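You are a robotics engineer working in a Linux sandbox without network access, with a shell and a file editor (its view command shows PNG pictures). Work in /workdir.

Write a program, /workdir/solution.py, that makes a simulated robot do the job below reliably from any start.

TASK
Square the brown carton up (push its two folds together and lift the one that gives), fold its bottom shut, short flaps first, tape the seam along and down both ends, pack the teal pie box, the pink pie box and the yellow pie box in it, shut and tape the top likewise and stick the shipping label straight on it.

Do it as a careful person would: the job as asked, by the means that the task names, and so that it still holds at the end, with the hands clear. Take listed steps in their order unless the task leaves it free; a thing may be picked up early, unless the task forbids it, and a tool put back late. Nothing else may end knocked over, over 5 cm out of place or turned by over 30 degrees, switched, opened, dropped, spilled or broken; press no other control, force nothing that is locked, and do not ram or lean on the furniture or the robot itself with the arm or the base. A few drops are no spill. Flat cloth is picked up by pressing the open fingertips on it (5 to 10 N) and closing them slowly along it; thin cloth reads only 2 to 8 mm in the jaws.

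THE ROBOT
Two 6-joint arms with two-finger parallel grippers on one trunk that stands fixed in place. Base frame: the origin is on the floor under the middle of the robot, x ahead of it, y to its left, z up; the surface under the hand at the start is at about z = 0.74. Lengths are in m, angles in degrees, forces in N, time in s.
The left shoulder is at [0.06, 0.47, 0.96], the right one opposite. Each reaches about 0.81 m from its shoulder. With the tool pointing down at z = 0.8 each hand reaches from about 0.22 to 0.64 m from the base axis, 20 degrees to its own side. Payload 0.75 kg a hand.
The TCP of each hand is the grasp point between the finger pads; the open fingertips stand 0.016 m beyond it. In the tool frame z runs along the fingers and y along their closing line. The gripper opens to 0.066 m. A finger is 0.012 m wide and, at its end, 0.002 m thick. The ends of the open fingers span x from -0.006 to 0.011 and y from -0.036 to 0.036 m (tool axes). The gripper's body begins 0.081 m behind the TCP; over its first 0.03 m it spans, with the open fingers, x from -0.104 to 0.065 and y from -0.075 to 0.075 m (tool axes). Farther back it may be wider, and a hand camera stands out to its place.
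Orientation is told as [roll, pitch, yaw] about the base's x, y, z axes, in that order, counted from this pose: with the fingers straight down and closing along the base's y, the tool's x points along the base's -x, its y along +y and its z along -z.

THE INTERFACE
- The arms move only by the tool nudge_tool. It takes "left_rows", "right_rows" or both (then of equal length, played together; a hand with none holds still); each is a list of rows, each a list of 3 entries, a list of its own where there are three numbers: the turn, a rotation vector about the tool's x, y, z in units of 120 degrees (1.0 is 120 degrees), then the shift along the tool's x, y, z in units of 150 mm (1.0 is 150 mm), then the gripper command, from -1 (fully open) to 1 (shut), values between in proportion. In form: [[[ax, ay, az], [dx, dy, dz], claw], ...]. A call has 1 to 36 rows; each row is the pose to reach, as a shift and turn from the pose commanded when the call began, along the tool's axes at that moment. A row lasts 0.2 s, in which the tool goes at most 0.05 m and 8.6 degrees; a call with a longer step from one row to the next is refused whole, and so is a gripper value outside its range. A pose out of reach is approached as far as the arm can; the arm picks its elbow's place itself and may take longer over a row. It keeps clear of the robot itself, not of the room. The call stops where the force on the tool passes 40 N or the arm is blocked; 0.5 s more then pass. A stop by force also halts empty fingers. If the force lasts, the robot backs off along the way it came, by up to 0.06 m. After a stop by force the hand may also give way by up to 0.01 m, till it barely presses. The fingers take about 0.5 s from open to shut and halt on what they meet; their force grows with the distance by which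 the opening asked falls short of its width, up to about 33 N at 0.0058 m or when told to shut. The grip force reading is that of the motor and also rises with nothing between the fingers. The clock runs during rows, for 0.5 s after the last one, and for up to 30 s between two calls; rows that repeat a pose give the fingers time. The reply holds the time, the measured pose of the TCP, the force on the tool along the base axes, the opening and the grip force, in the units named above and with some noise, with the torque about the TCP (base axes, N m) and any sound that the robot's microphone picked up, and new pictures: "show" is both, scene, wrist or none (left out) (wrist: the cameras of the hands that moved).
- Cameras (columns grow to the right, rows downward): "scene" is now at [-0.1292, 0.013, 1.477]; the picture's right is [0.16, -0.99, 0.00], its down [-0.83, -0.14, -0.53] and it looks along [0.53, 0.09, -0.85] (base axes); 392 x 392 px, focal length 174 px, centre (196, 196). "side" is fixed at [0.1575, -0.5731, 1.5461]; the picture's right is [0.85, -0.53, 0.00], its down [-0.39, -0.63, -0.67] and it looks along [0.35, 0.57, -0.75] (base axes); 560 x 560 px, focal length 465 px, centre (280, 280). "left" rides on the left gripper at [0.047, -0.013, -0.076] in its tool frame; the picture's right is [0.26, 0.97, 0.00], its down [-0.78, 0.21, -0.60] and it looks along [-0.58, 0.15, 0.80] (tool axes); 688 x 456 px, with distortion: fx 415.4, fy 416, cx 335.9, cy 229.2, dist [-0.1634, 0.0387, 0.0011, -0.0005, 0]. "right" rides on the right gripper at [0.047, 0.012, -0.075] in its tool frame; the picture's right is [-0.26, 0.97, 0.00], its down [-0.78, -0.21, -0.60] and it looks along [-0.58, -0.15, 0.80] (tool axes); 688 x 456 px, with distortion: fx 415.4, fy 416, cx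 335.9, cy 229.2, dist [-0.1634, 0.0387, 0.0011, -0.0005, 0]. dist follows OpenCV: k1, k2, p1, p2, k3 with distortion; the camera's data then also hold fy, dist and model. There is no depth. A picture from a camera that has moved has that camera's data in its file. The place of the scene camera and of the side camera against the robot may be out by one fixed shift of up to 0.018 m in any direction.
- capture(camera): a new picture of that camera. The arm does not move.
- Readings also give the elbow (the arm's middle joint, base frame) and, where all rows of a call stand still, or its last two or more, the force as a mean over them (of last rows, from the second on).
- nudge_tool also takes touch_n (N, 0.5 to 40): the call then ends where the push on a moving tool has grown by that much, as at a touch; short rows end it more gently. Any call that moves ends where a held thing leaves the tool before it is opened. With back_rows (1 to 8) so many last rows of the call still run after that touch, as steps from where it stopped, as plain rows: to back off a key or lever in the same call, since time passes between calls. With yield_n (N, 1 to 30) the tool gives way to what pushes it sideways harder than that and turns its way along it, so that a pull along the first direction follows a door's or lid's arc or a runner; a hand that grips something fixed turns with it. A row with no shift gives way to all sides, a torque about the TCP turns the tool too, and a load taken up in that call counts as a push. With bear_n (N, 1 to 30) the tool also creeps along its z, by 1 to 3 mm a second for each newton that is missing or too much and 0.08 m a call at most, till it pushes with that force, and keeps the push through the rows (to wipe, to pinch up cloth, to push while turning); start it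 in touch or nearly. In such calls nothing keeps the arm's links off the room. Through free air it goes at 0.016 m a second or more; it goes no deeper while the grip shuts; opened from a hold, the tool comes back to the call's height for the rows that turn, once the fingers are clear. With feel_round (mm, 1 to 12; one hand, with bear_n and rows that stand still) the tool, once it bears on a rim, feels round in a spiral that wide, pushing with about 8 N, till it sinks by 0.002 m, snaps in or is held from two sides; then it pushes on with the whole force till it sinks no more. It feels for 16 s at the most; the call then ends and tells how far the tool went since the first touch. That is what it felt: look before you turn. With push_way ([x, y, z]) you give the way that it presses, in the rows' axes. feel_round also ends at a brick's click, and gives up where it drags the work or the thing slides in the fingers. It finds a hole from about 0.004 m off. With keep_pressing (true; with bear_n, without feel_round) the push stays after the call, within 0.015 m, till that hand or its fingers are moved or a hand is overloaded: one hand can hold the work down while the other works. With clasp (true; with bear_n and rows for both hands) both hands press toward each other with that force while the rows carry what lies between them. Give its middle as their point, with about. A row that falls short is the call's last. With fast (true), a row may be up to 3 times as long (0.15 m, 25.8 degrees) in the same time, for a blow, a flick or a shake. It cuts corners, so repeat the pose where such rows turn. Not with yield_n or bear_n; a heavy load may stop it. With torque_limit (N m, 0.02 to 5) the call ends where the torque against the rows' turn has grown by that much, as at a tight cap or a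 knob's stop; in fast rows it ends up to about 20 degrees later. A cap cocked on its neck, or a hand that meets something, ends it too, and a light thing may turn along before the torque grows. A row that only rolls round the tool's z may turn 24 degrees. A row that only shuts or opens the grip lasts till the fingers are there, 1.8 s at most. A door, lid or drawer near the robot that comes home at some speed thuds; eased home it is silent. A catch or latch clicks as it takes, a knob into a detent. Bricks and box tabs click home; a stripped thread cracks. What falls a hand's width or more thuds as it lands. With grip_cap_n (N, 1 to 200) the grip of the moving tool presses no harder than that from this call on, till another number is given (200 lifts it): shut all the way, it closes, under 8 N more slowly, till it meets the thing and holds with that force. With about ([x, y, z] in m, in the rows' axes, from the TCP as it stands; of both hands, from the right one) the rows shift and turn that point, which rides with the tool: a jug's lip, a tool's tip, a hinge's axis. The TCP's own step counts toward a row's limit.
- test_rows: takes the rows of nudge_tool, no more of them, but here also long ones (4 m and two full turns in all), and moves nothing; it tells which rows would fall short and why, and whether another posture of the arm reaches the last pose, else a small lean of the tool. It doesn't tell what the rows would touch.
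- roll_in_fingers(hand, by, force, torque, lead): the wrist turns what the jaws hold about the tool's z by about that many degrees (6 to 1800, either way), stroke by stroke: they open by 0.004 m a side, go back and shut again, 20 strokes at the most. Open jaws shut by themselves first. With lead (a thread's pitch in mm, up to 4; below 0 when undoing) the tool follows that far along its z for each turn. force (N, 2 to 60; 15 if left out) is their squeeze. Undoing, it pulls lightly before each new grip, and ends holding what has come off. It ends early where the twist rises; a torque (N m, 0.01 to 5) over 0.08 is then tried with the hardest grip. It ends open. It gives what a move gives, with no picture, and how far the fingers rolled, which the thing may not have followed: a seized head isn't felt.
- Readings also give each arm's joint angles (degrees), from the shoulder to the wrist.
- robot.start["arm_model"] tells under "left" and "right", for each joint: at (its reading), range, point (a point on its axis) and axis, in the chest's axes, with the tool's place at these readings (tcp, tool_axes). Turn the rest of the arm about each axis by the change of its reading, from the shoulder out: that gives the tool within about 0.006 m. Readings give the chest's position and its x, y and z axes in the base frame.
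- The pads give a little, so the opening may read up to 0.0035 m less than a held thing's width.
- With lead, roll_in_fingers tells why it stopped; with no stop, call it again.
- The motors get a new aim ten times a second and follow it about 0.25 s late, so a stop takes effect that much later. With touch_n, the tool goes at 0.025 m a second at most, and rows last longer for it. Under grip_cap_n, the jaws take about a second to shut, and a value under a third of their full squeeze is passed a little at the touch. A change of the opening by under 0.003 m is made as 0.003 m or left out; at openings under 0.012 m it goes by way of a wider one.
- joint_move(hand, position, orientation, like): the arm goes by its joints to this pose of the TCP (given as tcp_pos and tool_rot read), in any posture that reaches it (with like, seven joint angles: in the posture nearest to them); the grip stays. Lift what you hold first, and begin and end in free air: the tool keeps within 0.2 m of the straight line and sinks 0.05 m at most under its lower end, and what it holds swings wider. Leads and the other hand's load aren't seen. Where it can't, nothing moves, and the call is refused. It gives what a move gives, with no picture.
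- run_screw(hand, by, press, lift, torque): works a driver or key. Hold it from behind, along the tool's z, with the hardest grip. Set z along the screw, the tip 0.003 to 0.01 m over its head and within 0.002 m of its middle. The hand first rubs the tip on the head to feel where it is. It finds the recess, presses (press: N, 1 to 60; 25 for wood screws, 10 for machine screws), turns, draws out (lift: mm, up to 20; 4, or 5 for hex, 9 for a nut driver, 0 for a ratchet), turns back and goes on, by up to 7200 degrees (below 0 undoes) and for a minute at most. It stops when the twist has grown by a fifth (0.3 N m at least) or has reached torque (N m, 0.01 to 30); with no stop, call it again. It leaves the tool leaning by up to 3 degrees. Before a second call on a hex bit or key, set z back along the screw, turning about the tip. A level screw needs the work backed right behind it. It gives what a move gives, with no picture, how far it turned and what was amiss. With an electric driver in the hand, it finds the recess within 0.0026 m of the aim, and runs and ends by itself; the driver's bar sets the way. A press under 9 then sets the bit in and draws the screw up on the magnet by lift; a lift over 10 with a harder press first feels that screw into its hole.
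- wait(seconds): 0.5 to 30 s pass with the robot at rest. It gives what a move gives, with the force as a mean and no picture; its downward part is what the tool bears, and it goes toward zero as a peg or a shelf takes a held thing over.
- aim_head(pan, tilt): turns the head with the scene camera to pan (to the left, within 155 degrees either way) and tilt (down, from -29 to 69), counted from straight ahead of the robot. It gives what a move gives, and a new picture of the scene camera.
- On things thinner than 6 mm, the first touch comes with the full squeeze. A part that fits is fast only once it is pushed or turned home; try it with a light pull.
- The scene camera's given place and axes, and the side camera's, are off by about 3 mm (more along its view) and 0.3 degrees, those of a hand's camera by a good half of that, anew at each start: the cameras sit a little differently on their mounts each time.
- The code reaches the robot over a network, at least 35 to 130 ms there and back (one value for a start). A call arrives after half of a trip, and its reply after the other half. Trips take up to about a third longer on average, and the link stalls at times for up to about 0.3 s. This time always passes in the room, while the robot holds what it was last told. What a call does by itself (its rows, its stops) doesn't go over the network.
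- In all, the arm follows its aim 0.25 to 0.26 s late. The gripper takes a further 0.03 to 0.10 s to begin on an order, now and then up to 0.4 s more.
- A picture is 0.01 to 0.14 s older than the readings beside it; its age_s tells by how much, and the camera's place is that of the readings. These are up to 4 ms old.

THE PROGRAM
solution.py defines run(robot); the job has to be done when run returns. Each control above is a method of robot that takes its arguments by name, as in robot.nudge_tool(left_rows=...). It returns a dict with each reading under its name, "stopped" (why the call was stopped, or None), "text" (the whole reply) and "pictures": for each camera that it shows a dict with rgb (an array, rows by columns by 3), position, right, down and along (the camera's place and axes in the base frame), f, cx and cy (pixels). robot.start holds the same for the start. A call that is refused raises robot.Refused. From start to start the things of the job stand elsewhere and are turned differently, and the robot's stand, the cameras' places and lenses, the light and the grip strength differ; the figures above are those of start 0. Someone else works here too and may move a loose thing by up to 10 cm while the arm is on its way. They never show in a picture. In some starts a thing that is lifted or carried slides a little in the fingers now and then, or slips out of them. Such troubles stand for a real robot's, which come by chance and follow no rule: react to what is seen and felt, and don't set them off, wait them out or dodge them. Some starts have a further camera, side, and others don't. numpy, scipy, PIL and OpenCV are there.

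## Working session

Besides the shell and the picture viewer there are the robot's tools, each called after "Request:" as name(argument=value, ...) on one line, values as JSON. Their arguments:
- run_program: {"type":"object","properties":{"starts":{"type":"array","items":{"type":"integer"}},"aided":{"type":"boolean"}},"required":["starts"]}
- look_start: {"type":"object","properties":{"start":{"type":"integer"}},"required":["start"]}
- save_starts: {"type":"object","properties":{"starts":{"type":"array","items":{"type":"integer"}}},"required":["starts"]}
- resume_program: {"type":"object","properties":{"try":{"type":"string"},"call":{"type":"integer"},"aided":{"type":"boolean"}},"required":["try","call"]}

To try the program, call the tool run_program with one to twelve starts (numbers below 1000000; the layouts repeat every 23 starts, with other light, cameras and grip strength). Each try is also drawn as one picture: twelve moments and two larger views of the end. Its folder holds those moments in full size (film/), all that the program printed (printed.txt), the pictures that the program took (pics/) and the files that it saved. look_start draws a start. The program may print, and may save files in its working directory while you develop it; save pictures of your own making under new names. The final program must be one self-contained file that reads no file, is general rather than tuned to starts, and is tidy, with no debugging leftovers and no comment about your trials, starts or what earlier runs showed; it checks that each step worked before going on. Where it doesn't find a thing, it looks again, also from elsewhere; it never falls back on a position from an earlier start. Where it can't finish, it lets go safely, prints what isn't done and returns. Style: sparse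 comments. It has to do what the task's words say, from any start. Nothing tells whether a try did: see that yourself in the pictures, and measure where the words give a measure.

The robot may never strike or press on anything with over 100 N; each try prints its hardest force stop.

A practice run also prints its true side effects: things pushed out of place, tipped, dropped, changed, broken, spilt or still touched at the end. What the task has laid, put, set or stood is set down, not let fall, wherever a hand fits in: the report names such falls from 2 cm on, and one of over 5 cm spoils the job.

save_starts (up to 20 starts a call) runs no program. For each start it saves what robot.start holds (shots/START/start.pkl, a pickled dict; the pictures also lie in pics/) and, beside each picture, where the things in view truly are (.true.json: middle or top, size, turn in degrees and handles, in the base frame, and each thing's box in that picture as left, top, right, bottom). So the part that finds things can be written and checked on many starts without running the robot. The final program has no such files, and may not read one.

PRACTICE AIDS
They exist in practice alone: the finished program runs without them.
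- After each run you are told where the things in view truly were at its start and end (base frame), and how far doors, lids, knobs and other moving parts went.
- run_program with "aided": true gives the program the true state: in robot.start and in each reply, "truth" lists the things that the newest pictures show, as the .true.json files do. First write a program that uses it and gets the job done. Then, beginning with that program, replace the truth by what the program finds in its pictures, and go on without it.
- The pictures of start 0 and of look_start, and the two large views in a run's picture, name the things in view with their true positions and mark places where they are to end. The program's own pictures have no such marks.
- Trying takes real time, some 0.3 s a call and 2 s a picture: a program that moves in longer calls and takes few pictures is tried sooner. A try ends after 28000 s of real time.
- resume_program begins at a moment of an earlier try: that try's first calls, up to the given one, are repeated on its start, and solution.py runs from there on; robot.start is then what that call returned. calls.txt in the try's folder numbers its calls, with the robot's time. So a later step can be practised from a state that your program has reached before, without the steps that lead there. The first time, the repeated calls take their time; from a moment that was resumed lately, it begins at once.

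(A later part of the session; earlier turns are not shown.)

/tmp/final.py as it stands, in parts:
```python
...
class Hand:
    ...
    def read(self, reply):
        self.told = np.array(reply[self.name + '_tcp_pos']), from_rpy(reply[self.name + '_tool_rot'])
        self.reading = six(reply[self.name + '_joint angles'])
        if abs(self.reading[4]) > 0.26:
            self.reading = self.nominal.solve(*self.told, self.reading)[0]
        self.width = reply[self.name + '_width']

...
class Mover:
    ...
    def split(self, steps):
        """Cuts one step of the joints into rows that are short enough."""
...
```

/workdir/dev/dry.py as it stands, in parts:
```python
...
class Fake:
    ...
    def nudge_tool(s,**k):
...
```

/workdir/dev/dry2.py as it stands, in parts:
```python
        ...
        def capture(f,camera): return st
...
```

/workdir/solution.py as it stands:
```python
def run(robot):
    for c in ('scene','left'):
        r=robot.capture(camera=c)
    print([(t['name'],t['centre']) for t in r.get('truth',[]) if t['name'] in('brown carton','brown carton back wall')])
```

View /tmp/m.png

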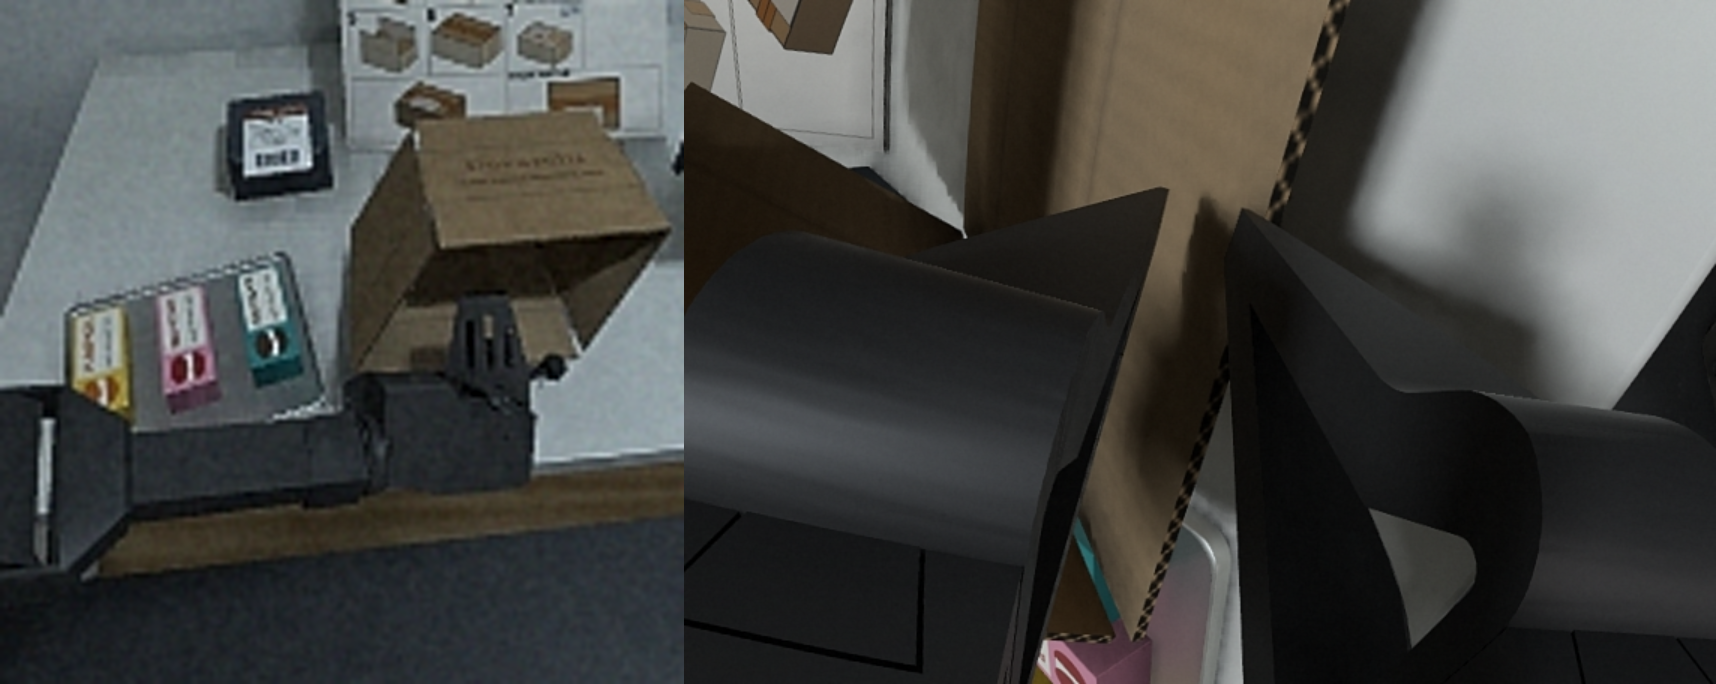

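```bash
cd /workdir; cat src/b_motion.py
```

```text
def lattice(*spans):
    axes = [np.linspace(a, b, 2 + int((b - a) / 0.018)) for a, b in spans]
    return np.stack(np.meshgrid(*axes), -1).reshape(-1, 3)


FINGER = np.concatenate([lattice(x, y, (z, z)) for x, y, z in [
    ((-0.004, 0.006), (0, 0.002), TIP), ((-0.01, 0.011), (0, 0.008), 0.002), ((-0.016, 0.017), (0, 0.014), -0.014),
    ((-0.022, 0.022), (0.003, 0.02), -0.03), ((-0.028, 0.028), (0.006, 0.027), -0.045),
    ((-0.028, 0.028), (0.006, 0.027), -0.06)]])
FINGER = np.unique(FINGER, axis=0)
GRIPPER = [lattice((-0.022, 0.022), (-0.076, 0.076), (-0.096, -0.072)),
           lattice((0.035, 0.058), (-0.033, 0.033), (-0.09, -0.068)),
           lattice((-0.12, -0.04), (-0.024, 0.024), (-0.135, -0.095))]


def gripper_points(aim):
    finger = FINGER + Y * aim.w / 2
    return aim.p + np.concatenate([finger, finger * [1, -1, 1], *GRIPPER]) @ aim.R.T


class Hand:
    """One arm's state, its calibration and the sag and friction that its commands make up for."""
    STIFFNESS = np.array([50, 143, 166, 30, 37, 20.0])
    SLACK = np.radians([0.16, 0.33, 0.27, 0.13, 0.14, 0.12])

    def __init__(self, name, start):
        self.name = name
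        self.arm, self.nominal = (Arm(start['arm_model'][name], start['chest position']) for _ in range(2))
        self.offset, self.mount = np.zeros(6), np.zeros(6)
        self.way, self.bias = np.zeros(6), np.zeros(6)
        self.w, self.F, self.firm, self.lost = 0.066, ZERO, False, True
        self.carry()
        self.read(start)
        self.halt()
        picture, (p, R) = start['pictures'][name], self.told
        self.eye = R.T @ (picture['position'] - p)
        self.gaze = R.T @ unit(picture['along'] - 0.18 * np.asarray(picture['down']))

    def carry(self, weight=0.0, load=np.zeros((0, 3)), centre=ZERO, point=ZERO):
        """Sets the load's weight and, in tool axes, its outline, its centre and the point that pushes."""
        self.weight, self.load, self.centre, self.point = weight, load, centre, point

    def read(self, reply):
        self.told = np.array(reply[self.name + '_tcp_pos']), from_rpy(reply[self.name + '_tool_rot'])
        self.reading = six(reply[self.name + '_joint angles'])
        if abs(self.reading[4]) > 0.26:
            self.reading = self.nominal.solve(*self.told, self.reading)[0]
        self.width = reply[self.name + '_width']

    @property
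    def joints(self):
        return self.reading + self.offset

    @property
    def now(self):
        return Aim(*self.arm.pose(self.joints), self.width)

    @property
    def tip(self):
        return self.now.back(-TIP).p

    @property
    def aim(self):
        return Aim(*self.arm.pose(self.q), self.w, self.F)

    def beyond(self, aim):
        """The step from where an aim puts the point that pushes to where that is."""
        return self.now.p - aim.p + (self.now.R - aim.R) @ self.point

    def give(self, q, F):
        """How far the joints give under the arm's uncompensated weight, the load and the force F."""
        p, R, elbow, wrist = self.arm.chain(q)
        axes, points = self.arm.axes(q)
        shoulder = self.arm.shoulder
        loads = [(shoulder + 0.88 * (elbow - shoulder), 3.25 * Z, 2), (elbow + 0.62 * (wrist - elbow), 3.05 * Z, 3),
                 (wrist + 0.45 * (p - wrist), 2.22 * Z, 6), (p + R @ self.point, F, 6),
                 (p + R @ self.centre, self.weight * Z, 6)]
        torque = sum((np.cross(at - points, f) * axes).sum(1) * (np.arange(6) < n) for at, f, n in loads)
        return torque / self.STIFFNESS

    def order(self):
        """The joint command that brings the arm to rest at self.q."""
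        give = self.give(self.q, self.F)
        if self.firm and abs(give[0]) > 0.002:
            self.way[0] = np.sign(give[0])
        return self.q - self.offset + give + 0.95 * (self.SLACK + 0.42 * abs(give)) * self.way + self.bias

    def advance(self, q, w, F):
        self.bias = self.bias * np.exp(-abs(q - self.q).max() / 0.25)
        self.way = np.clip(self.way + (q - self.q) / 0.002, -1, 1)
        self.q, self.w, self.F = q, self.w if w is None else w, F

    def halt(self):
        self.q, self.F, self.lost = self.joints, ZERO, True
        self.way, self.bias = np.zeros(6), np.zeros(6)
        self.sent = self.nominal.pose(self.reading + self.give(self.q, ZERO))

    def leeway(self, q, aims):
        """How far the wrist stays from its limits and from its straight posture on the way through the aims."""
        least = self.arm.room(q)[3:].min()
        for aim in aims:
            q = self.arm.solve(aim.p, aim.R, q, [np.copysign(1, q[4])])[0]
            least = min(least, self.arm.room(q)[3:].min(), 2 * abs(q[4]), 2.6 - abs(q[3]))
        return least

    def posture(self, aim, then=()):
        """The joints for an aim that are near the present ones and leave room for the aims that follow."""
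        options = []
        for wrist in [(a, b, c) for a in (-1.5, 0, 1.5) for b in (-1, 1) for c in (-2, 0, 2)]:
            q = self.arm.solve(aim.p, aim.R, np.r_[ZERO, wrist])[0]
            if not any(np.allclose(q, other) for other in options):
                options.append(q)
        return min(options, key=lambda q: abs(q - self.q).sum() + 30 * max(0, 0.4 - self.leeway(q, then))
                   + 2 * max(0, abs(q[3]) - 1.6) + 8 * (len(self.load) > 0 > q[4] * self.q[4]))

    def ease(self, aims):
        return self.leeway(self.posture(aims[0], aims), aims)

    def reaches(self, aim, margin=0.1):
        return self.arm.solve(aim.p, aim.R, self.posture(aim))[1] > margin

    def viewing(self, target, turn, tilt, roll, distance):
        """The aim from which the camera sees the target; turn counts from the shoulder's line to it."""
        R = leaning(tilt, bearing(target - self.arm.shoulder) + turn, True) @ about(Z, roll)
        return Aim(target - R @ (self.eye + self.gaze * distance), R, 0.066)

    def balls(self, q=None):
        """Centres and radii of balls that fill the arm and its load."""
        p, R, elbow, wrist = self.arm.chain(self.joints if q is None else q)
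        tool = np.r_[gripper_points(Aim(p, R, self.width if q is None else self.w)), p + self.load @ R.T]
        links = np.r_[np.linspace(p - 0.13 * R[:, 2], wrist, 4), np.linspace(wrist, elbow, 9),
                      np.linspace(elbow, self.arm.shoulder, 7)]
        return np.r_[tool, links], np.r_[np.zeros(len(tool)), np.full(len(links), 0.042)]

    def bodies(self):
        """The arm as convex sets of points."""
        p, R, elbow, wrist = self.arm.chain(self.joints)
        finger, cube = FINGER + Y * self.width / 2, lattice(*[(-0.008, 0.008)] * 3) * 5
        ends = p - 0.13 * R[:, 2], wrist, elbow, self.arm.shoulder
        return ([p + part @ R.T for part in (finger, finger * [1, -1, 1], *GRIPPER)]
                + [np.concatenate(np.linspace(a + cube, b + cube, 6)) for a, b in zip(ends, ends[1:])])


class Mover:
    """Turns aims into rows for the robot."""

    def __init__(self, robot):
        self.robot = robot
        self.hands = {name: Hand(name, robot.start) for name in HANDS}
        self.left, self.right = self.hands['left'], self.hands['right']

    def call(self, control, **arguments):
        try:
            reply = getattr(self.robot, control)(**arguments)
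        except self.robot.Refused as refusal:
            raise Trouble('a move was refused: %s' % refusal)
        stopped = reply.get('stopped')
        for hand in self.hands.values():
            hand.read(reply)
            if stopped:
                hand.halt()
        need(not stopped, 'a move was stopped: %s' % stopped)

    def run(self, paths, **options):
        """Plays lists of (joints, opening, force), one list for each hand that moves."""
        length = max(map(len, paths.values()))
        orders = {}
        for name, path in paths.items():
            hand = self.hands[name]
            orders[name] = [np.r_[hand.nominal.solve(*hand.sent, hand.q)[0], hand.w]]
            for item in path + path[-1:] * (length - len(path)):
                hand.advance(*item)
                orders[name].append(np.r_[hand.order(), hand.w])
        rows = [row for i in range(length) for row in self.split({n: o[i:i + 2] for n, o in orders.items()})]
        try:
            for first in range(0, len(rows), 36):
                self.send(rows[first:first + 36], options)
        except Trouble:
            for name in paths:
                self.hands[name].halt()
            raise

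    def split(self, steps):
        """Cuts one step of the joints into rows that are short enough."""
        count = 1 + int(max(abs(b - a).max() for a, b in steps.values()) / 0.25)
        while True:
            poses = {name: [(*self.hands[name].nominal.pose(v[:6]), b[6]) for v in np.linspace(a, b, count + 1)]
                     for name, (a, b) in steps.items()}
            if all(norm(u[0] - v[0]) < 0.048 and norm(rotvec(u[1].T @ v[1])) < 0.145
                   for path in poses.values() for u, v in zip(path, path[1:])):
                return [{name: path[i + 1] for name, path in poses.items()} for i in range(count)]
            count += 1

    def send(self, rows, options):
        arguments = {}
        for name in rows[0]:
            p0, R0 = self.hands[name].sent
            arguments[name + '_rows'] = [
                [(np.degrees(rotvec(R0.T @ R)) / 120).tolist(), (R0.T @ (p - p0) / 0.15).tolist(),
                 float(np.clip(1 - w / 0.033, -1, 1))] for p, R, w in (row[name] for row in rows)]
            self.hands[name].sent = rows[-1][name][:2]
        self.call('nudge_tool', **arguments, **options)

    def follow(self, options=None, **paths):
        """Plays lists of aims."""
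        joints = {}
        for name, path in paths.items():
            arm, q = self.hands[name].arm, self.hands[name].q
            joints[name] = []
            for aim in path:
                q, margin = arm.solve(aim.p, aim.R, q)
                need(margin > -1, 'the %s hand cannot reach its place' % name)
                joints[name].append((q, aim.w, aim.F))
        self.run(joints, **(options or {}))

    def go(self, step=0.035, turn=7, hold=0, options=None, **aims):
        """Straight lines to the aims, with the forces ramped gently."""
        starts = {name: self.hands[name].aim for name in aims}
        count = 1
        for name, b in aims.items():
            a = starts[name]
            count = max(count, norm(b.p - a.p) / step, np.degrees(norm(rotvec(a.R.T @ b.R))) / turn,
                        norm(b.F - a.F) / (2 if norm(b.F) < 7 else 1.2))
        shares = np.r_[np.linspace(0, 1, int(np.ceil(count)) + 1)[1:], np.ones(hold)]
        paths = {}
        for name, b in aims.items():
            a = starts[name]
            w = rotvec(a.R.T @ b.R)
            paths[name] = [Aim(a.p + (b.p - a.p) * k, a.R @ rot(w * k), b.w, a.F + (b.F - a.F) * k) for k in shares]
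        self.follow(options, **paths)

    def swing(self, hand, q, w=None):
        """Goes straight by the joints; rows cannot pass the wrist's straight posture, so short jumps do that."""
        path = np.linspace(hand.q, q, 3 + int(abs(q - hand.q).max() / 0.12))
        first = last = 0
        if hand.q[4] * q[4] < 0:
            straight = np.flatnonzero(abs(path[:, 4]) < 0.25)
            first, last = straight[0], straight[-1]
        if first:
            self.run({hand.name: [(v, None, ZERO) for v in path[1:first + 1]]})
        for i in range(last, first, -6)[::-1]:
            self.jump(hand, path[i])
        if last < len(path) - 1:
            self.run({hand.name: [(path[i], w if i >= len(path) - 3 else None, ZERO) for i in range(last + 1, len(path))]})

    def jump(self, hand, q):
        """A move by the joints that also passes the wrist's straight posture and sets the command anew."""
        hand.advance(q, None, ZERO)
        order = hand.order()
        p, R = hand.nominal.pose(order)
        try:
            self.call('joint_move', hand=hand.name, position=p.tolist(), orientation=to_rpy(R).tolist(),
                      like=np.insert(np.degrees(order), 2, 0).tolist())
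        except Trouble:
            hand.halt()
            raise
        hand.sent, hand.lost = (p, R), False

    def settle(self, *names, within=0.0015, tries=3, limit=0.014):
        """Corrects what friction has left of a free move."""
        for _ in range(tries):
            misses = {hand: norm(hand.now.p - hand.aim.p) for hand in map(self.hands.get, names)}
            need(max(misses.values()) < limit, 'a hand met something on its way')
            off = [hand for hand, miss in misses.items() if miss > within]
            if not off:
                return
            for hand in off:
                error = hand.q - hand.joints
                large = abs(error) > 0.0015
                hand.bias = hand.bias + error * large * (hand.way * np.sign(error) > 0.9)
                hand.way = np.where(large, np.sign(error), hand.way)
            self.run({hand.name: [(hand.q, hand.w, hand.F)] * 2 for hand in off})

    def grip(self, name, w, hold=2, **options):
        self.go(hold=hold, options=options, **{name: self.hands[name].aim.opened(w)})
```

```bash
cd /workdir && python3 - <<'E'
import glob,re
for d in sorted(glob.glob('runs/08[5-9]*')+glob.glob('runs/09[01]*')):
    try: L=open(d+'/moves.txt').read().split('\n'); G=open(d+'/log.txt').read().split('\n')
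    except: continue
    P={}
    for l in L:
        m=re.match(r'(\d+) \[.*?\] l (\[.*?\]) F(\[.*?\]) w([\d.]+)',l)
        if m: P[int(m[1])]=(eval(m[2]),eval(m[3]),float(m[4]))
    c=next((c for c in P if abs(P[c][2]-.012)<.0005 and c-1 in P and P[c-1][2]<.004),None)
    if c is None: continue
    t=max(int(g.split()[0][1:]) for g in G if 'touch' in g and int(g.split()[0][1:])<c)
    z=lambda k:'%5.1f'%((P[k][0][2]-P[t][0][2])*1e3); x=lambda k:'%5.1f'%((P[k][0][0]-P[t][0][0])*1e3)
    lk=[g for g in G if g.startswith('c') and 'look' in g and int(g.split()[0][1:])>c][:1]
    print(d[5:].ljust(12),'z',z(c-8),z(c-7),z(c-1),z(c),z(c+2),' x',x(c-8),x(c-7),x(c-1),x(c),x(c+2),'w%.4f'%P[c-1][2],P[c-7][1][2],lk and lk[0].split('|')[1]+lk[0].split('|')[-1])
E
```

```text
085_start11  z   5.7   3.8   4.0  12.5  16.8  x  20.2  21.7  22.0  21.9  -9.7 w0.0000 10.9  exp 479 -84 -87 56  true 484 -82 -89 59 1.00
085_start12  z   6.6   3.2   3.9   8.6  11.9  x  20.2  23.7  25.4  24.1  -6.8 w0.0000 18.2  exp 492 -71 -92 56  true 499 -70 -94 59 1.00
085_start13  z   6.4   3.7   4.7   9.3  10.7  x  19.3  21.1  22.3  23.0  -8.4 w0.0000 19.3  exp 487 -74 -90 56  true 493 -71 -92 61 1.00
085_start14  z   6.4   3.2   3.4   8.9   8.8  x  18.4  21.2  22.6  25.2  -6.9 w0.0000 16.7  exp 480 -72 -93 56  true 484 -71 -96 59 1.00
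085_start16  z   5.2   2.8   3.4   8.9   9.9  x  18.8  20.7  21.2  23.3  -8.3 w0.0000 19.6  exp 491 -76 -91 56  true 493 -78 -93 61 1.00
085_start18  z   4.2   3.4   3.2   8.2   9.8  x  18.1  18.9  19.9  21.9  -7.4 w0.0000 14.3  exp 491 -77 -87 56  true 543 -197 -90 62 1.00
085_start21  z   7.6   3.0   3.6   8.9  12.3  x  15.7  19.4  20.0  19.5 -12.0 w0.0000 15.0  exp 486 -74 -90 56  true 489 -71 -90 60 1.00
085_start22  z   4.9   2.5   3.2   8.6  11.5  x  18.9  21.2  22.0  22.9  -7.2 w0.0000 15.6  exp 487 -73 -91 56  true 491 -71 -92 61 1.00
086_start10  z   6.2   3.3   3.7   8.8  11.5  x  19.3  21.9  22.7  24.1  -8.7 w0.0000 17.4  exp 478 -82 -89 56  true 484 -80 -91 60 1.00
086_start16  z   6.5   2.8   4.1   8.7  10.5  x  18.9  21.2  23.6  23.9  -7.3 w0.0000 16.5  exp 491 -74 -92 56  true 495 -79 -95 62 1.00
086_start22  z   6.4   2.8   3.5   8.7  11.9  x  17.4  19.9  20.5  21.6  -7.8 w0.0000 18.0  exp 485 -72 -91 56  true 487 -70 -92 61 1.00
086_start4   z   6.5   2.9   3.5   8.7  11.7  x  16.5  19.9  19.6  21.9 -10.0 w0.0000 16.5  exp 489 -105 -90 56  true 490 -110 -94 62 1.00
087_start10  z   6.8   3.3   3.2   8.2  11.1  x  17.8  21.9  22.5  23.3  -7.2 w0.0000 15.4  exp 480 -81 -90 56  true 482 -174 -100 58 1.00
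087_start16  z   5.5   2.9   3.6   7.9  10.7  x  18.2  20.4  22.6  21.7  -8.8 w0.0000 17.7  exp 491 -72 -92 56  true 496 -78 -95 62 1.00
087_start22  z   7.8   2.6   3.1   8.5  12.6  x  18.4  21.1  21.4  22.5  -7.7 w0.0000 16.0  exp 486 -72 -90 56  true 489 -70 -91 61 1.00
087_start4   z   7.0   2.8   2.1   8.6  12.3  x  18.4  20.1  20.1  21.9  -7.9 w0.0000 19.9  exp 487 -95 -91 56  true 535 -206 -118 70 1.00
088_start26  z   5.0   3.0   3.2   8.5  11.1  x  18.0  19.5  20.2  20.8  -8.2 w0.0000 16.6  exp 486 -75 -90 56  true 489 -72 -90 61 1.00
088_start29  z   8.5   3.2   4.2   8.8  10.5  x  17.7  22.1  22.7  23.7  -8.1 w0.0000 14.3  exp 486 -80 -89 56  true 490 -77 -90 62 1.00
088_start30  z   5.8   3.5   4.3   9.0  10.6  x  19.0  20.4  21.7  23.2  -9.7 w0.0000 19.8  exp 484 -74 -89 56  true 487 -70 -90 60 1.00
088_start32  z   6.1   3.0   3.4   7.4   9.4  x  15.9  18.5  19.3  17.4 -10.7 w0.0000 18.7  exp 481 -76 -91 56  true 485 -74 -92 62 1.00
088_start33  z   7.7   3.3   4.5   9.1  10.9  x  20.6  23.5  24.6  25.3  -5.7 w0.0000 16.5  exp 481 -77 -90 56  true 485 -76 -91 59 1.00
088_start39  z   5.7   2.8   3.7   9.0  10.6  x  18.8  21.0  22.3  23.0  -7.6 w0.0000 16.5  exp 492 -74 -91 56  true 497 -76 -94 61 1.00
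088_start45  z   5.4   2.8   3.3   9.0  10.8  x  17.9  19.4  20.5  20.8  -9.2 w0.0000 17.8  exp 487 -76 -89 56  true 491 -72 -90 61 1.00
089_start24  z   5.7   2.9   3.5   8.9  10.5  x  17.7  20.6  21.7  23.3  -9.4 w0.0000 20.0  exp 489 -73 -91 56  true 491 -72 -91 62 1.00
089_start28  z   6.1   3.2   4.0   9.1  10.6  x  19.4  21.0  22.2  23.0  -8.8 w0.0000 18.8  exp 490 -73 -91 56  true 494 -70 -92 61 1.00
089_start31  z   6.4   3.4   3.5   8.9  11.4  x  17.4  20.0  20.6  22.9 -10.6 w0.0000 19.3  exp 489 -80 -90 56  true 493 -76 -91 59 1.00
089_start37  z   6.6   3.0   4.3   8.6  10.7  x  19.9  21.6  23.6  24.9  -6.0 w0.0000 16.7  exp 488 -76 -90 56  true 494 -76 -92 58 1.00
089_start40  z   6.4   3.1   3.8   8.6  12.1  x  20.0  22.9  23.0  23.3  -6.8 w0.0000 17.3  exp 477 -84 -98 56  true 480 -93 -103 64 1.00
089_start42  z   6.4   3.2   3.1   8.0  10.0  x  22.2  25.3  26.3  23.2  -6.9 w0.0000 17.5  exp 483 -71 -93 56  true 490 -69 -96 60 1.00
089_start50  z   6.4   2.6   3.2   7.5  11.0  x  18.1  19.4  21.5  21.9  -8.2 w0.0000 19.8  exp 479 -86 -98 56  true 485 -89 -100 63 1.00
089_start53  z   4.7   3.3   3.5   9.0   9.2  x  18.6  20.3  20.9  23.8  -8.0 w0.0000 19.2  exp 488 -75 -89 56  true 490 -73 -89 61 1.00
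090_start17  z   9.7   3.4   5.0   9.8  12.9  x  19.0  21.5  23.3  21.0  -8.1 w0.0000 13.8  exp 478 -81 -99 56  true 482 -92 -102 62 1.00
090_start22  z   5.2   2.6   3.3   8.6  10.1  x  18.6  20.4  21.1  22.6  -8.3 w0.0000 18.7  exp 486 -72 -90 56  true 489 -70 -90 61 1.00
090_start4   z   7.9   2.8   3.3   8.6  11.4  x  19.6  22.2  23.1  23.0  -7.1 w0.0000 15.5  exp 478 -84 -98 56  true 483 -89 -101 63 1.00
091_start14  z   4.4   3.4   3.7   9.0   9.7  x  19.0  20.6  22.3  24.0  -7.1 w0.0000 18.9  exp 481 -71 -93 56  true 485 -73 -94 60 1.00
091_start18  z   5.6   3.5   3.3   8.4  11.0  x  19.8  21.2  22.5  25.0  -6.5 w0.0000 18.5  exp 491 -77 -88 56  true 338 -119 -258 51 -0.98
091_start2   z   5.5   2.6   3.2   8.7   8.6  x  18.2  20.6  20.7  22.7  -8.6 w0.0000 16.8  exp 492 -80 -90 56  true 498 -78 -92 61 1.00
091_start6   z   7.4   2.8   3.5   8.0   9.8  x  19.4  21.5  21.6  21.5  -7.4 w0.0000 17.0  exp 490 -70 -91 56  true 495 -68 -93 62 1.00
```

```bash
cd /workdir && cat > dev/raw.py <<'E'
import numpy as np
from scipy.spatial.transform import Rotation as Ro
class Raw:
    def __init__(s,robot): s.r=robot; s.last=robot.start
    def R(s,h): return Ro.from_euler('xyz',s.last[h+'_tool_rot'],degrees=True).as_matrix()@np.diag([-1.,1,-1])
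    def mv(s,h,d,w,n=3,hold=1,turn=(0,0,0),**k):
        R=s.R(h); v=R.T@np.array(d)/1000/.15; t=R.T@np.array(turn)/120
        s.last=s.r.nudge_tool(**{h+'_rows':[[(t*min(1,i/n)).tolist(),(v*min(1,i/n)).tolist(),1-w/33] for i in range(1,n+1+hold)]},**k)
        s.show(h,(d,w))
    def show(s,h,what=''):
        T={t['name']:t for t in s.r.capture(camera='scene')['truth']}; f=T.get('brown carton front bottom flap',{})
        print(what,s.last[h+'_tcp_pos'],s.last[h+'_width'],f.get('centre'),f.get('now'))
E
cat dev/raw.py - > solution.py <<'E'
def run(robot):
    b=Raw(robot); b.show('left'); robot.capture(camera='left')
    b.mv('left',(0,0,8),0); robot.capture(camera='left')
    b.mv('left',(0,0,15),0); robot.capture(camera='left')
    for w in (12,25,40,66): b.mv('left',(0,0,4),w); robot.capture(camera='left')
E
```

```text
(no output)
```

Request:
resume_program(try="091_start18", call=97, aided=true)

```text
start 18: the program ran to its end; ended at 164 s after 20 calls; force stops 0; side effects: none; picture: runs/093_start18/film.png
truly, at the start (base frame, m): brown carton middle [0.473, -0.077, 0.742], turned -68.0 degrees; pie box middle [0.437, 0.122, 0.762], turned 14.0 degrees; brown carton inside top [0.431, -0.094, 0.818], turned -68.0 degrees; pie box middle [0.418, 0.199, 0.762], turned 14.0 degrees; pie box middle [0.399, 0.277, 0.762], turned 14.0 degrees; shipping label middle [0.661, 0.119, 0.815], turned -85.0 degrees; order tray middle [0.418, 0.199, 0.745], turned -76.0 degrees; brown carton left bottom flap middle [0.383, -0.081, 0.748], turned to 0.0 degrees (shut 90.0, open 0.0); brown carton front bottom flap middle [0.39, -0.111, 0.742], turned to 0.0 degrees (shut 90.0, open 0.0); brown carton left wall middle [0.461, -0.049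, 0.748], turned to 2.0 degrees (shut 90.0, open 0.0); brown carton back bottom flap middle [0.447, -0.249, 0.751], turned to 0.0 degrees (shut 90.0, open 0.0); brown carton left top flap middle [0.54, -0.017, 0.748], turned to 0.0 degrees (shut 90.0, open 0.0); brown carton right bottom flap middle [0.462, -0.276, 0.744], turned to -0.0 degrees (shut 90.0, open 0.0); brown carton back wall middle [0.529, -0.216, 0.751], turned to 178.0 degrees (shut 90.0, open 0.0); brown carton front top flap middle [0.555, -0.043, 0.742], turned to 0.0 degrees (shut 90.0, open 0.0); label feeder middle [0.687, 0.121, 0.777], turned -85.0 degrees
truly, at the end (base frame, m): brown carton middle [0.479, -0.068, 0.742], turned -88.0 degrees; pie box middle [0.437, 0.122, 0.762], turned 14.0 degrees; brown carton inside top [0.434, -0.069, 0.818], turned -88.0 degrees; pie box middle [0.418, 0.199, 0.762], turned 14.0 degrees; pie box middle [0.399, 0.277, 0.762], turned 14.0 degrees; shipping label middle [0.661, 0.119, 0.815], turned -85.0 degrees; brown carton front bottom flap middle [0.39, -0.071, 0.742], turned to 0.6 degrees (shut 90.0, open 0.0); brown carton right bottom flap middle [0.399, -0.218, 0.805], turned to 1.3 degrees (shut 90.0, open 0.0); brown carton left bottom flap middle [0.391, -0.005, 0.807], turned to 0.0 degrees (shut 90.0, open 0.0); brown carton right wall middle [0.483, -0.216, 0.805], turned to 56.4 degrees (shut 90.0, open 0.0); brown carton back bottom flap middle [0.393, -0.153, 0.871], turned to -0.6 degrees (shut 90.0, open 0.0); brown carton back wall middle [0.481, -0.15, 0.871], turned to 123.6 degrees (shut 90.0, open 0.0); brown carton left wall middle [0.476, -0.002, 0.807], turned to 56.4 degrees (shut 90.0, open 0.0); brown carton right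 top flap middle [0.568, -0.212, 0.805], turned to 1.1 degrees (shut 90.0, open 0.0); brown carton back top flap middle [0.57, -0.147, 0.871], turned to -1.2 degrees (shut 90.0, open 0.0); brown carton front top flap middle [0.567, -0.065, 0.742], turned to 0.9 degrees (shut 90.0, open 0.0)
truly, parts that move: brown carton left bottom flap turns from 90 (shut) to 0 (open) degrees: 0 at the start, 0 to 0 on the way, 0 at the end; brown carton front bottom flap turns from 90 (shut) to 0 (open) degrees: 0 at the start, -0.9 to 1.8 on the way, 0.6 at the end; brown carton left wall turns from 90 (shut) to 0 (open) degrees: 2 at the start, 2 to 123.5 on the way, 56.4 at the end; brown carton back bottom flap turns from 90 (shut) to 0 (open) degrees: 0 at the start, -0.6 to 0 on the way, -0.6 at the end; brown carton left top flap turns from 90 (shut) to 0 (open) degrees: 0 at the start, 0 to 7.6 on the way, 0.1 at the end; brown carton right bottom flap turns from 90 (shut) to 0 (open) degrees: -0 at the start, -0 to 2.3 on the way, 1.3 at the end; brown carton back wall turns from 90 (shut) to 0 (open) degrees: 178 at the start, 56.5 to 178 on the way, 123.6 at the end; brown carton front top flap turns from 90 (shut) to 0 (open) degrees: 0 at the start, 0 to 1.7 on the way, 0.9 at the end
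 [0.3624, -0.0998, 0.7578] 0.0 [0.404, -0.074, 0.742] 0.6
((0, 0, 8), 0) [0.3627, -0.0991, 0.7581] 0.0 [0.404, -0.074, 0.742] 0.6
((0, 0, 15), 0) [0.3617, -0.0961, 0.7645] 0.0 [0.403, -0.071, 0.748] 1.4
((0, 0, 4), 12) [0.3619, -0.0962, 0.7673] 0.012 [0.398, -0.07, 0.745] 1.8
((0, 0, 4), 25) [0.3618, -0.0948, 0.7694] 0.025 [0.394, -0.068, 0.744] 0.6
((0, 0, 4), 40) [0.363, -0.0951, 0.7773] 0.0399 [0.39, -0.069, 0.746] -0.9
((0, 0, 4), 66) [0.3616, -0.0947, 0.7804] 0.0657 [0.39, -0.071, 0.742] 0.6
```

```bash
cd /workdir && python3 -c "
import cv2,glob,numpy as np
f=sorted(glob.glob('runs/093_start18/pics/*left.png'));print(f)
I=[cv2.resize(np.clip(cv2.imread(x)[80:220,280:440]*2.0,0,255).astype('u1'),None,fx=2.5,fy=2.5,interpolation=cv2.INTER_CUBIC) for x in f]
I+=[I[0]*0]*(8-len(I))
cv2.imwrite('/tmp/m.png',np.vstack([np.hstack(I[:4]),np.hstack(I[4:])]))"
```

```text
['runs/093_start18/pics/122_left.png', 'runs/093_start18/pics/125_left.png', 'runs/093_start18/pics/128_left.png', 'runs/093_start18/pics/131_left.png', 'runs/093_start18/pics/134_left.png', 'runs/093_start18/pics/137_left.png', 'runs/093_start18/pics/140_left.png']
```

View /tmp/m.png

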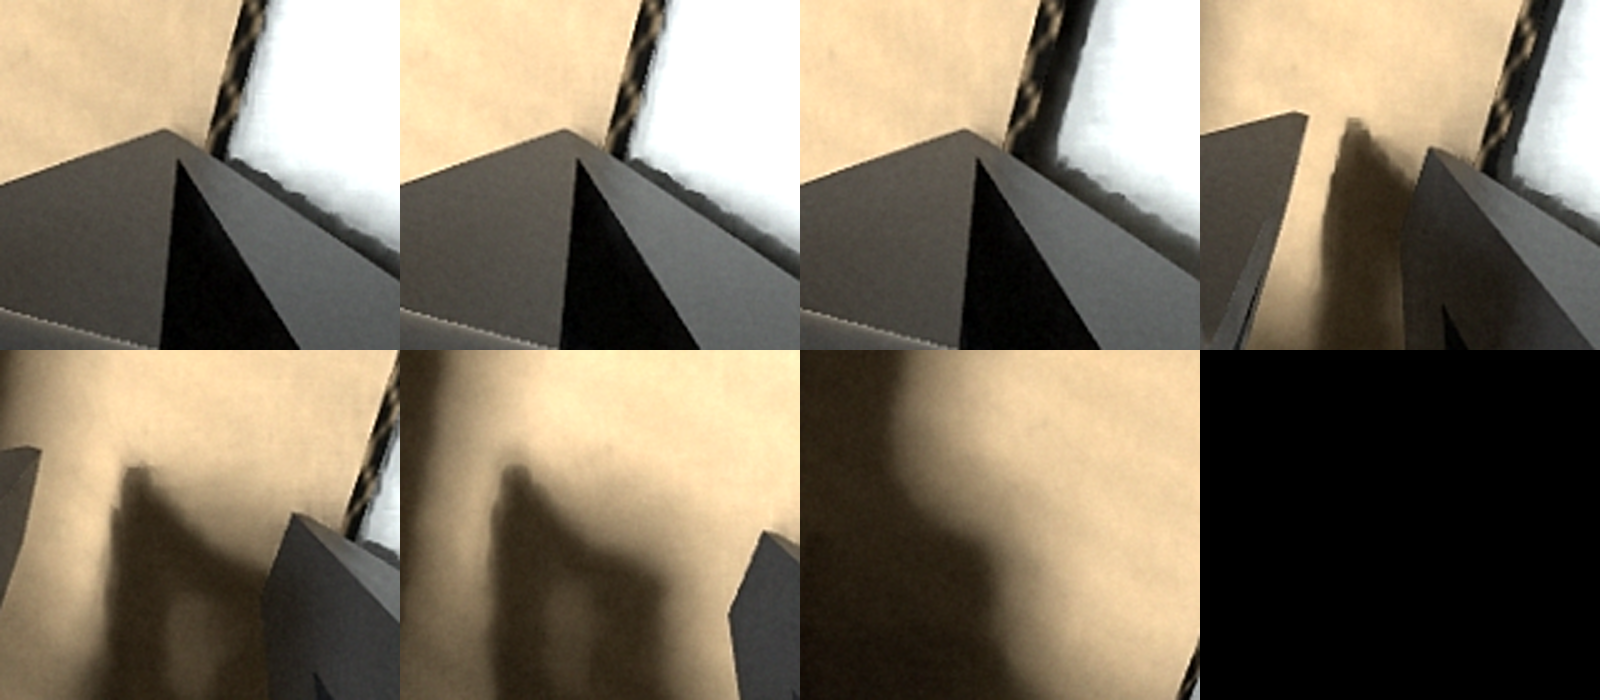

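```bash
cd /workdir && cat dev/raw.py - > solution.py <<'E'
def run(robot):
    b=Raw(robot); b.show('left')
    for k in range(4): b.mv('left',(-8,0,0),0)
    b.mv('left',(0,0,20),0)
    b.mv('left',(0,0,15),0)
E
```

```text
(no output)
```

Request:
resume_program(try="091_start18", call=97, aided=true)

```text
start 18: the program ran to its end; ended at 164 s after 13 calls; force stops 0; side effects: order carton front bottom is still touched; picture: runs/094_start18/film.png
truly, at the start (base frame, m): brown carton middle [0.473, -0.077, 0.742], turned -68.0 degrees; pie box middle [0.437, 0.122, 0.762], turned 14.0 degrees; brown carton inside top [0.431, -0.094, 0.818], turned -68.0 degrees; pie box middle [0.418, 0.199, 0.762], turned 14.0 degrees; pie box middle [0.399, 0.277, 0.762], turned 14.0 degrees; shipping label middle [0.661, 0.119, 0.815], turned -85.0 degrees; order tray middle [0.418, 0.199, 0.745], turned -76.0 degrees; brown carton left bottom flap middle [0.383, -0.081, 0.748], turned to 0.0 degrees (shut 90.0, open 0.0); brown carton front bottom flap middle [0.39, -0.111, 0.742], turned to 0.0 degrees (shut 90.0, open 0.0); brown carton left wall middle [0.461, -0.049, 0.748], turned to 2.0 degrees (shut 90.0, open 0.0); brown carton back bottom flap middle [0.447, -0.249, 0.751], turned to 0.0 degrees (shut 90.0, open 0.0); brown carton left top flap middle [0.54, -0.017, 0.748], turned to 0.0 degrees (shut 90.0, open 0.0); brown carton right bottom flap middle [0.462, -0.276, 0.744], turned to -0.0 degrees (shut 90.0, open 0.0); brown carton back wall middle [0.529, -0.216, 0.751], turned to 178.0 degrees (shut 90.0, open 0.0); brown carton front top flap middle [0.555, -0.043, 0.742], turned to 0.0 degrees (shut 90.0, open 0.0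); label feeder middle [0.687, 0.121, 0.777], turned -85.0 degrees
truly, at the end (base frame, m): brown carton middle [0.461, -0.067, 0.75], turned -88.0 degrees; pie box middle [0.437, 0.122, 0.762], turned 14.0 degrees; pie box middle [0.418, 0.199, 0.762], turned 14.0 degrees; pie box middle [0.399, 0.277, 0.762], turned 14.0 degrees; shipping label middle [0.661, 0.119, 0.815], turned -85.0 degrees; brown carton front bottom flap middle [0.372, -0.07, 0.758], turned to 2.1 degrees (shut 90.0, open 0.0); brown carton right bottom flap middle [0.385, -0.216, 0.819], turned to 1.4 degrees (shut 90.0, open 0.0); brown carton right wall middle [0.47, -0.214, 0.813], turned to 57.2 degrees (shut 90.0, open 0.0); brown carton left bottom flap middle [0.379, -0.004, 0.823], turned to 0.0 degrees (shut 90.0, open 0.0); brown carton back bottom flap middle [0.384, -0.152, 0.885], turned to 0.0 degrees (shut 90.0, open 0.0); brown carton back wall middle [0.472, -0.149, 0.879], turned to 122.8 degrees (shut 90.0, open 0.0); brown carton right top flap middle [0.555, -0.212, 0.806], turned to -0.0 degrees (shut 90.0, open 0.0); brown carton left wall middle [0.463, -0.001, 0.817], turned to 57.2 degrees (shut 90.0, open 0.0); brown carton back top flap middle [0.561, -0.146, 0.874], turned to -1.2 degrees (shut 90.0, open 0.0); brown carton front top flap middle [0.549, -0.064, 0.745], turned to 1.1 degrees (shut 90.0, open 0.0); brown carton left top flap middle [0.548, 0.001, 0.811], turned to 1.3 degrees (shut 90.0, open 0.0)
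truly, parts that move: brown carton left bottom flap turns from 90 (shut) to 0 (open) degrees: 0 at the start, 0 to 0 on the way, 0 at the end; brown carton front bottom flap turns from 90 (shut) to 0 (open) degrees: 0 at the start, 0 to 2.1 on the way, 2.1 at the end; brown carton left wall turns from 90 (shut) to 0 (open) degrees: 2 at the start, 2 to 59.9 on the way, 57.2 at the end; brown carton back bottom flap turns from 90 (shut) to 0 (open) degrees: 0 at the start, 0 to 0 on the way, 0 at the end; brown carton left top flap turns from 90 (shut) to 0 (open) degrees: 0 at the start, 0 to 1.3 on the way, 1.3 at the end; brown carton right bottom flap turns from 90 (shut) to 0 (open) degrees: -0 at the start, -0 to 1.4 on the way, 1.4 at the end; brown carton back wall turns from 90 (shut) to 0 (open) degrees: 178 at the start, 120.1 to 178 on the way, 122.8 at the end; brown carton front top flap turns from 90 (shut) to 0 (open) degrees: 0 at the start, 0 to 1.1 on the way, 1.1 at the end
 [0.3624, -0.0998, 0.7578] 0.0 [0.404, -0.074, 0.742] 0.6
((-8, 0, 0), 0) [0.3589, -0.1005, 0.7581] 0.0 [0.4, -0.075, 0.742] 0.8
((-8, 0, 0), 0) [0.3557, -0.0979, 0.7567] 0.0 [0.397, -0.072, 0.742] -0.0
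((-8, 0, 0), 0) [0.3514, -0.0965, 0.7567] 0.0 [0.393, -0.071, 0.742] -0.0
((-8, 0, 0), 0) [0.3445, -0.0959, 0.7568] 0.0 [0.386, -0.07, 0.742] -0.0
((0, 0, 20), 0) [0.3313, -0.0952, 0.7625] 0.0 [0.373, -0.069, 0.746] 1.5
((0, 0, 15), 0) [0.3314, -0.0953, 0.7767] 0.0 [0.372, -0.07, 0.758] 2.1
```

```bash
cd /workdir && cat dev/raw.py - > solution.py <<'E'
def run(robot):
    b=Raw(robot); b.show('left')
    b.mv('left',(0,0,28),0)
    b.mv('left',(5,0,15),40)
    b.mv('left',(5,0,10),66,hold=4)
    b.mv('left',(-10,0,-22),12,hold=4)
    b.mv('left',(0,-20,0),12)
    b.mv('left',(0,-20,0),12)
    b.mv('left',(0,-20,0),12)
    b.mv('left',(0,60,5),12)
    b.mv('left',(-40,0,0),12,n=1,fast=True)
    b.mv('left',(40,0,0),12,n=1,fast=True)
E
```

```text
(no output)
```

Request:
resume_program(try="091_start18", call=97, aided=true)

```text
start 18: the program ran to its end; ended at 169 s after 21 calls; force stops 0; side effects: order carton front bottom is still touched; picture: runs/095_start18/film.png
truly, at the start (base frame, m): brown carton middle [0.473, -0.077, 0.742], turned -68.0 degrees; pie box middle [0.437, 0.122, 0.762], turned 14.0 degrees; brown carton inside top [0.431, -0.094, 0.818], turned -68.0 degrees; pie box middle [0.418, 0.199, 0.762], turned 14.0 degrees; pie box middle [0.399, 0.277, 0.762], turned 14.0 degrees; shipping label middle [0.661, 0.119, 0.815], turned -85.0 degrees; order tray middle [0.418, 0.199, 0.745], turned -76.0 degrees; brown carton left bottom flap middle [0.383, -0.081, 0.748], turned to 0.0 degrees (shut 90.0, open 0.0); brown carton front bottom flap middle [0.39, -0.111, 0.742], turned to 0.0 degrees (shut 90.0, open 0.0); brown carton left wall middle [0.461, -0.049, 0.748], turned to 2.0 degrees (shut 90.0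, open 0.0); brown carton back bottom flap middle [0.447, -0.249, 0.751], turned to 0.0 degrees (shut 90.0, open 0.0); brown carton left top flap middle [0.54, -0.017, 0.748], turned to 0.0 degrees (shut 90.0, open 0.0); brown carton right bottom flap middle [0.462, -0.276, 0.744], turned to -0.0 degrees (shut 90.0, open 0.0); brown carton back wall middle [0.529, -0.216, 0.751], turned to 178.0 degrees (shut 90.0, open 0.0); brown carton front top flap middle [0.555, -0.043, 0.742], turned to 0.0 degrees (shut 90.0, open 0.0); label feeder middle [0.687, 0.121, 0.777], turned -85.0 degrees
truly, at the end (base frame, m): brown carton middle [0.489, -0.024, 0.754], turned -88.0 degrees; pie box middle [0.437, 0.122, 0.762], turned 14.0 degrees; pie box middle [0.418, 0.199, 0.762], turned 14.0 degrees; pie box middle [0.399, 0.277, 0.762], turned 14.0 degrees; shipping label middle [0.661, 0.119, 0.815], turned -85.0 degrees; brown carton front bottom flap middle [0.401, -0.027, 0.765], turned to 3.5 degrees (shut 90.0, open 0.0); brown carton left bottom flap middle [0.409, 0.035, 0.826], turned to -0.9 degrees (shut 90.0, open 0.0); brown carton right bottom flap middle [0.417, -0.178, 0.822], turned to 1.3 degrees (shut 90.0, open 0.0); brown carton right wall middle [0.501, -0.176, 0.813], turned to 53.1 degrees (shut 90.0, open 0.0); brown carton back bottom flap middle [0.417, -0.118, 0.884], turned to 1.3 degrees (shut 90.0, open 0.0); brown carton left wall middle [0.494, 0.037, 0.817], turned to 53.1 degrees (shut 90.0, open 0.0); brown carton back wall middle [0.505, -0.115, 0.876], turned to 126.9 degrees (shut 90.0, open 0.0); brown carton right top flap middle [0.585, -0.173, 0.804], turned to -0.0 degrees (shut 90.0, open 0.0); brown carton back top flap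 middle [0.594, -0.111, 0.868], turned to -1.2 degrees (shut 90.0, open 0.0); brown carton front top flap middle [0.578, -0.021, 0.746], turned to 1.3 degrees (shut 90.0, open 0.0); brown carton left top flap middle [0.578, 0.04, 0.808], turned to 1.1 degrees (shut 90.0, open 0.0)
truly, parts that move: brown carton left bottom flap turns from 90 (shut) to 0 (open) degrees: 0 at the start, -0.9 to 0 on the way, -0.9 at the end; brown carton front bottom flap turns from 90 (shut) to 0 (open) degrees: 0 at the start, -0.5 to 4.2 on the way, 3.5 at the end; brown carton left wall turns from 90 (shut) to 0 (open) degrees: 2 at the start, 2 to 59.9 on the way, 53.1 at the end; brown carton back bottom flap turns from 90 (shut) to 0 (open) degrees: 0 at the start, -1 to 1.3 on the way, 1.3 at the end; brown carton left top flap turns from 90 (shut) to 0 (open) degrees: 0 at the start, 0 to 1.3 on the way, 1.1 at the end; brown carton right bottom flap turns from 90 (shut) to 0 (open) degrees: -0 at the start, -0 to 1.4 on the way, 1.3 at the end; brown carton back wall turns from 90 (shut) to 0 (open) degrees: 178 at the start, 120.1 to 178 on the way, 126.9 at the end; brown carton front top flap turns from 90 (shut) to 0 (open) degrees: 0 at the start, 0 to 2 on the way, 1.3 at the end
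 [0.3624, -0.0998, 0.7578] 0.0 [0.404, -0.074, 0.742] 0.6
((0, 0, 28), 0) [0.362, -0.0977, 0.7696] 0.0 [0.403, -0.072, 0.752] 1.4
((5, 0, 15), 40) [0.3654, -0.0965, 0.7844] 0.0399 [0.392, -0.07, 0.751] 1.5
((5, 0, 10), 66) [0.3695, -0.0961, 0.7911] 0.0659 [0.387, -0.069, 0.749] -0.5
((-10, 0, -22), 12) [0.3656, -0.0988, 0.79] 0.0118 [0.401, -0.073, 0.763] 4.2
((0, -20, 0), 12) [0.3639, -0.1178, 0.7888] 0.0118 [0.399, -0.092, 0.762] 4.1
((0, -20, 0), 12) [0.3639, -0.1179, 0.7888] 0.0118 [0.399, -0.093, 0.762] 4.1
((0, -20, 0), 12) [0.3626, -0.1175, 0.7849] 0.0118 [0.398, -0.092, 0.758] 4.1
((0, 60, 5), 12) [0.3619, -0.0575, 0.7815] 0.0118 [0.399, -0.031, 0.758] 3.5
((-40, 0, 0), 12) [0.3201, -0.0605, 0.7805] 0.0118 [0.358, -0.035, 0.758] 3.5
((40, 0, 0), 12) [0.3649, -0.0533, 0.7895] 0.0118 [0.401, -0.027, 0.765] 3.5
```

```bash
cd /workdir && sed -i "s/s.last\[h+'_width'\],/s.last[h+'_width'],s.last[h+'_wrist_force'],/" dev/raw.py && cat dev/raw.py - > solution.py <<'E'
def run(robot):
    b=Raw(robot); b.show('left')
    b.mv('right',(0,-50,0),60)
    b.mv('left',(0,0,12),12)
    b.mv('left',(0,0,4),22)
    b.mv('left',(0,0,4),32)
    b.mv('left',(0,0,4),42)
    b.mv('left',(0,0,4),52); robot.capture(camera='left')
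    b.mv('left',(0,0,4),62)
    b.mv('left',(0,0,25),62)
E
```

```text
(no output)
```

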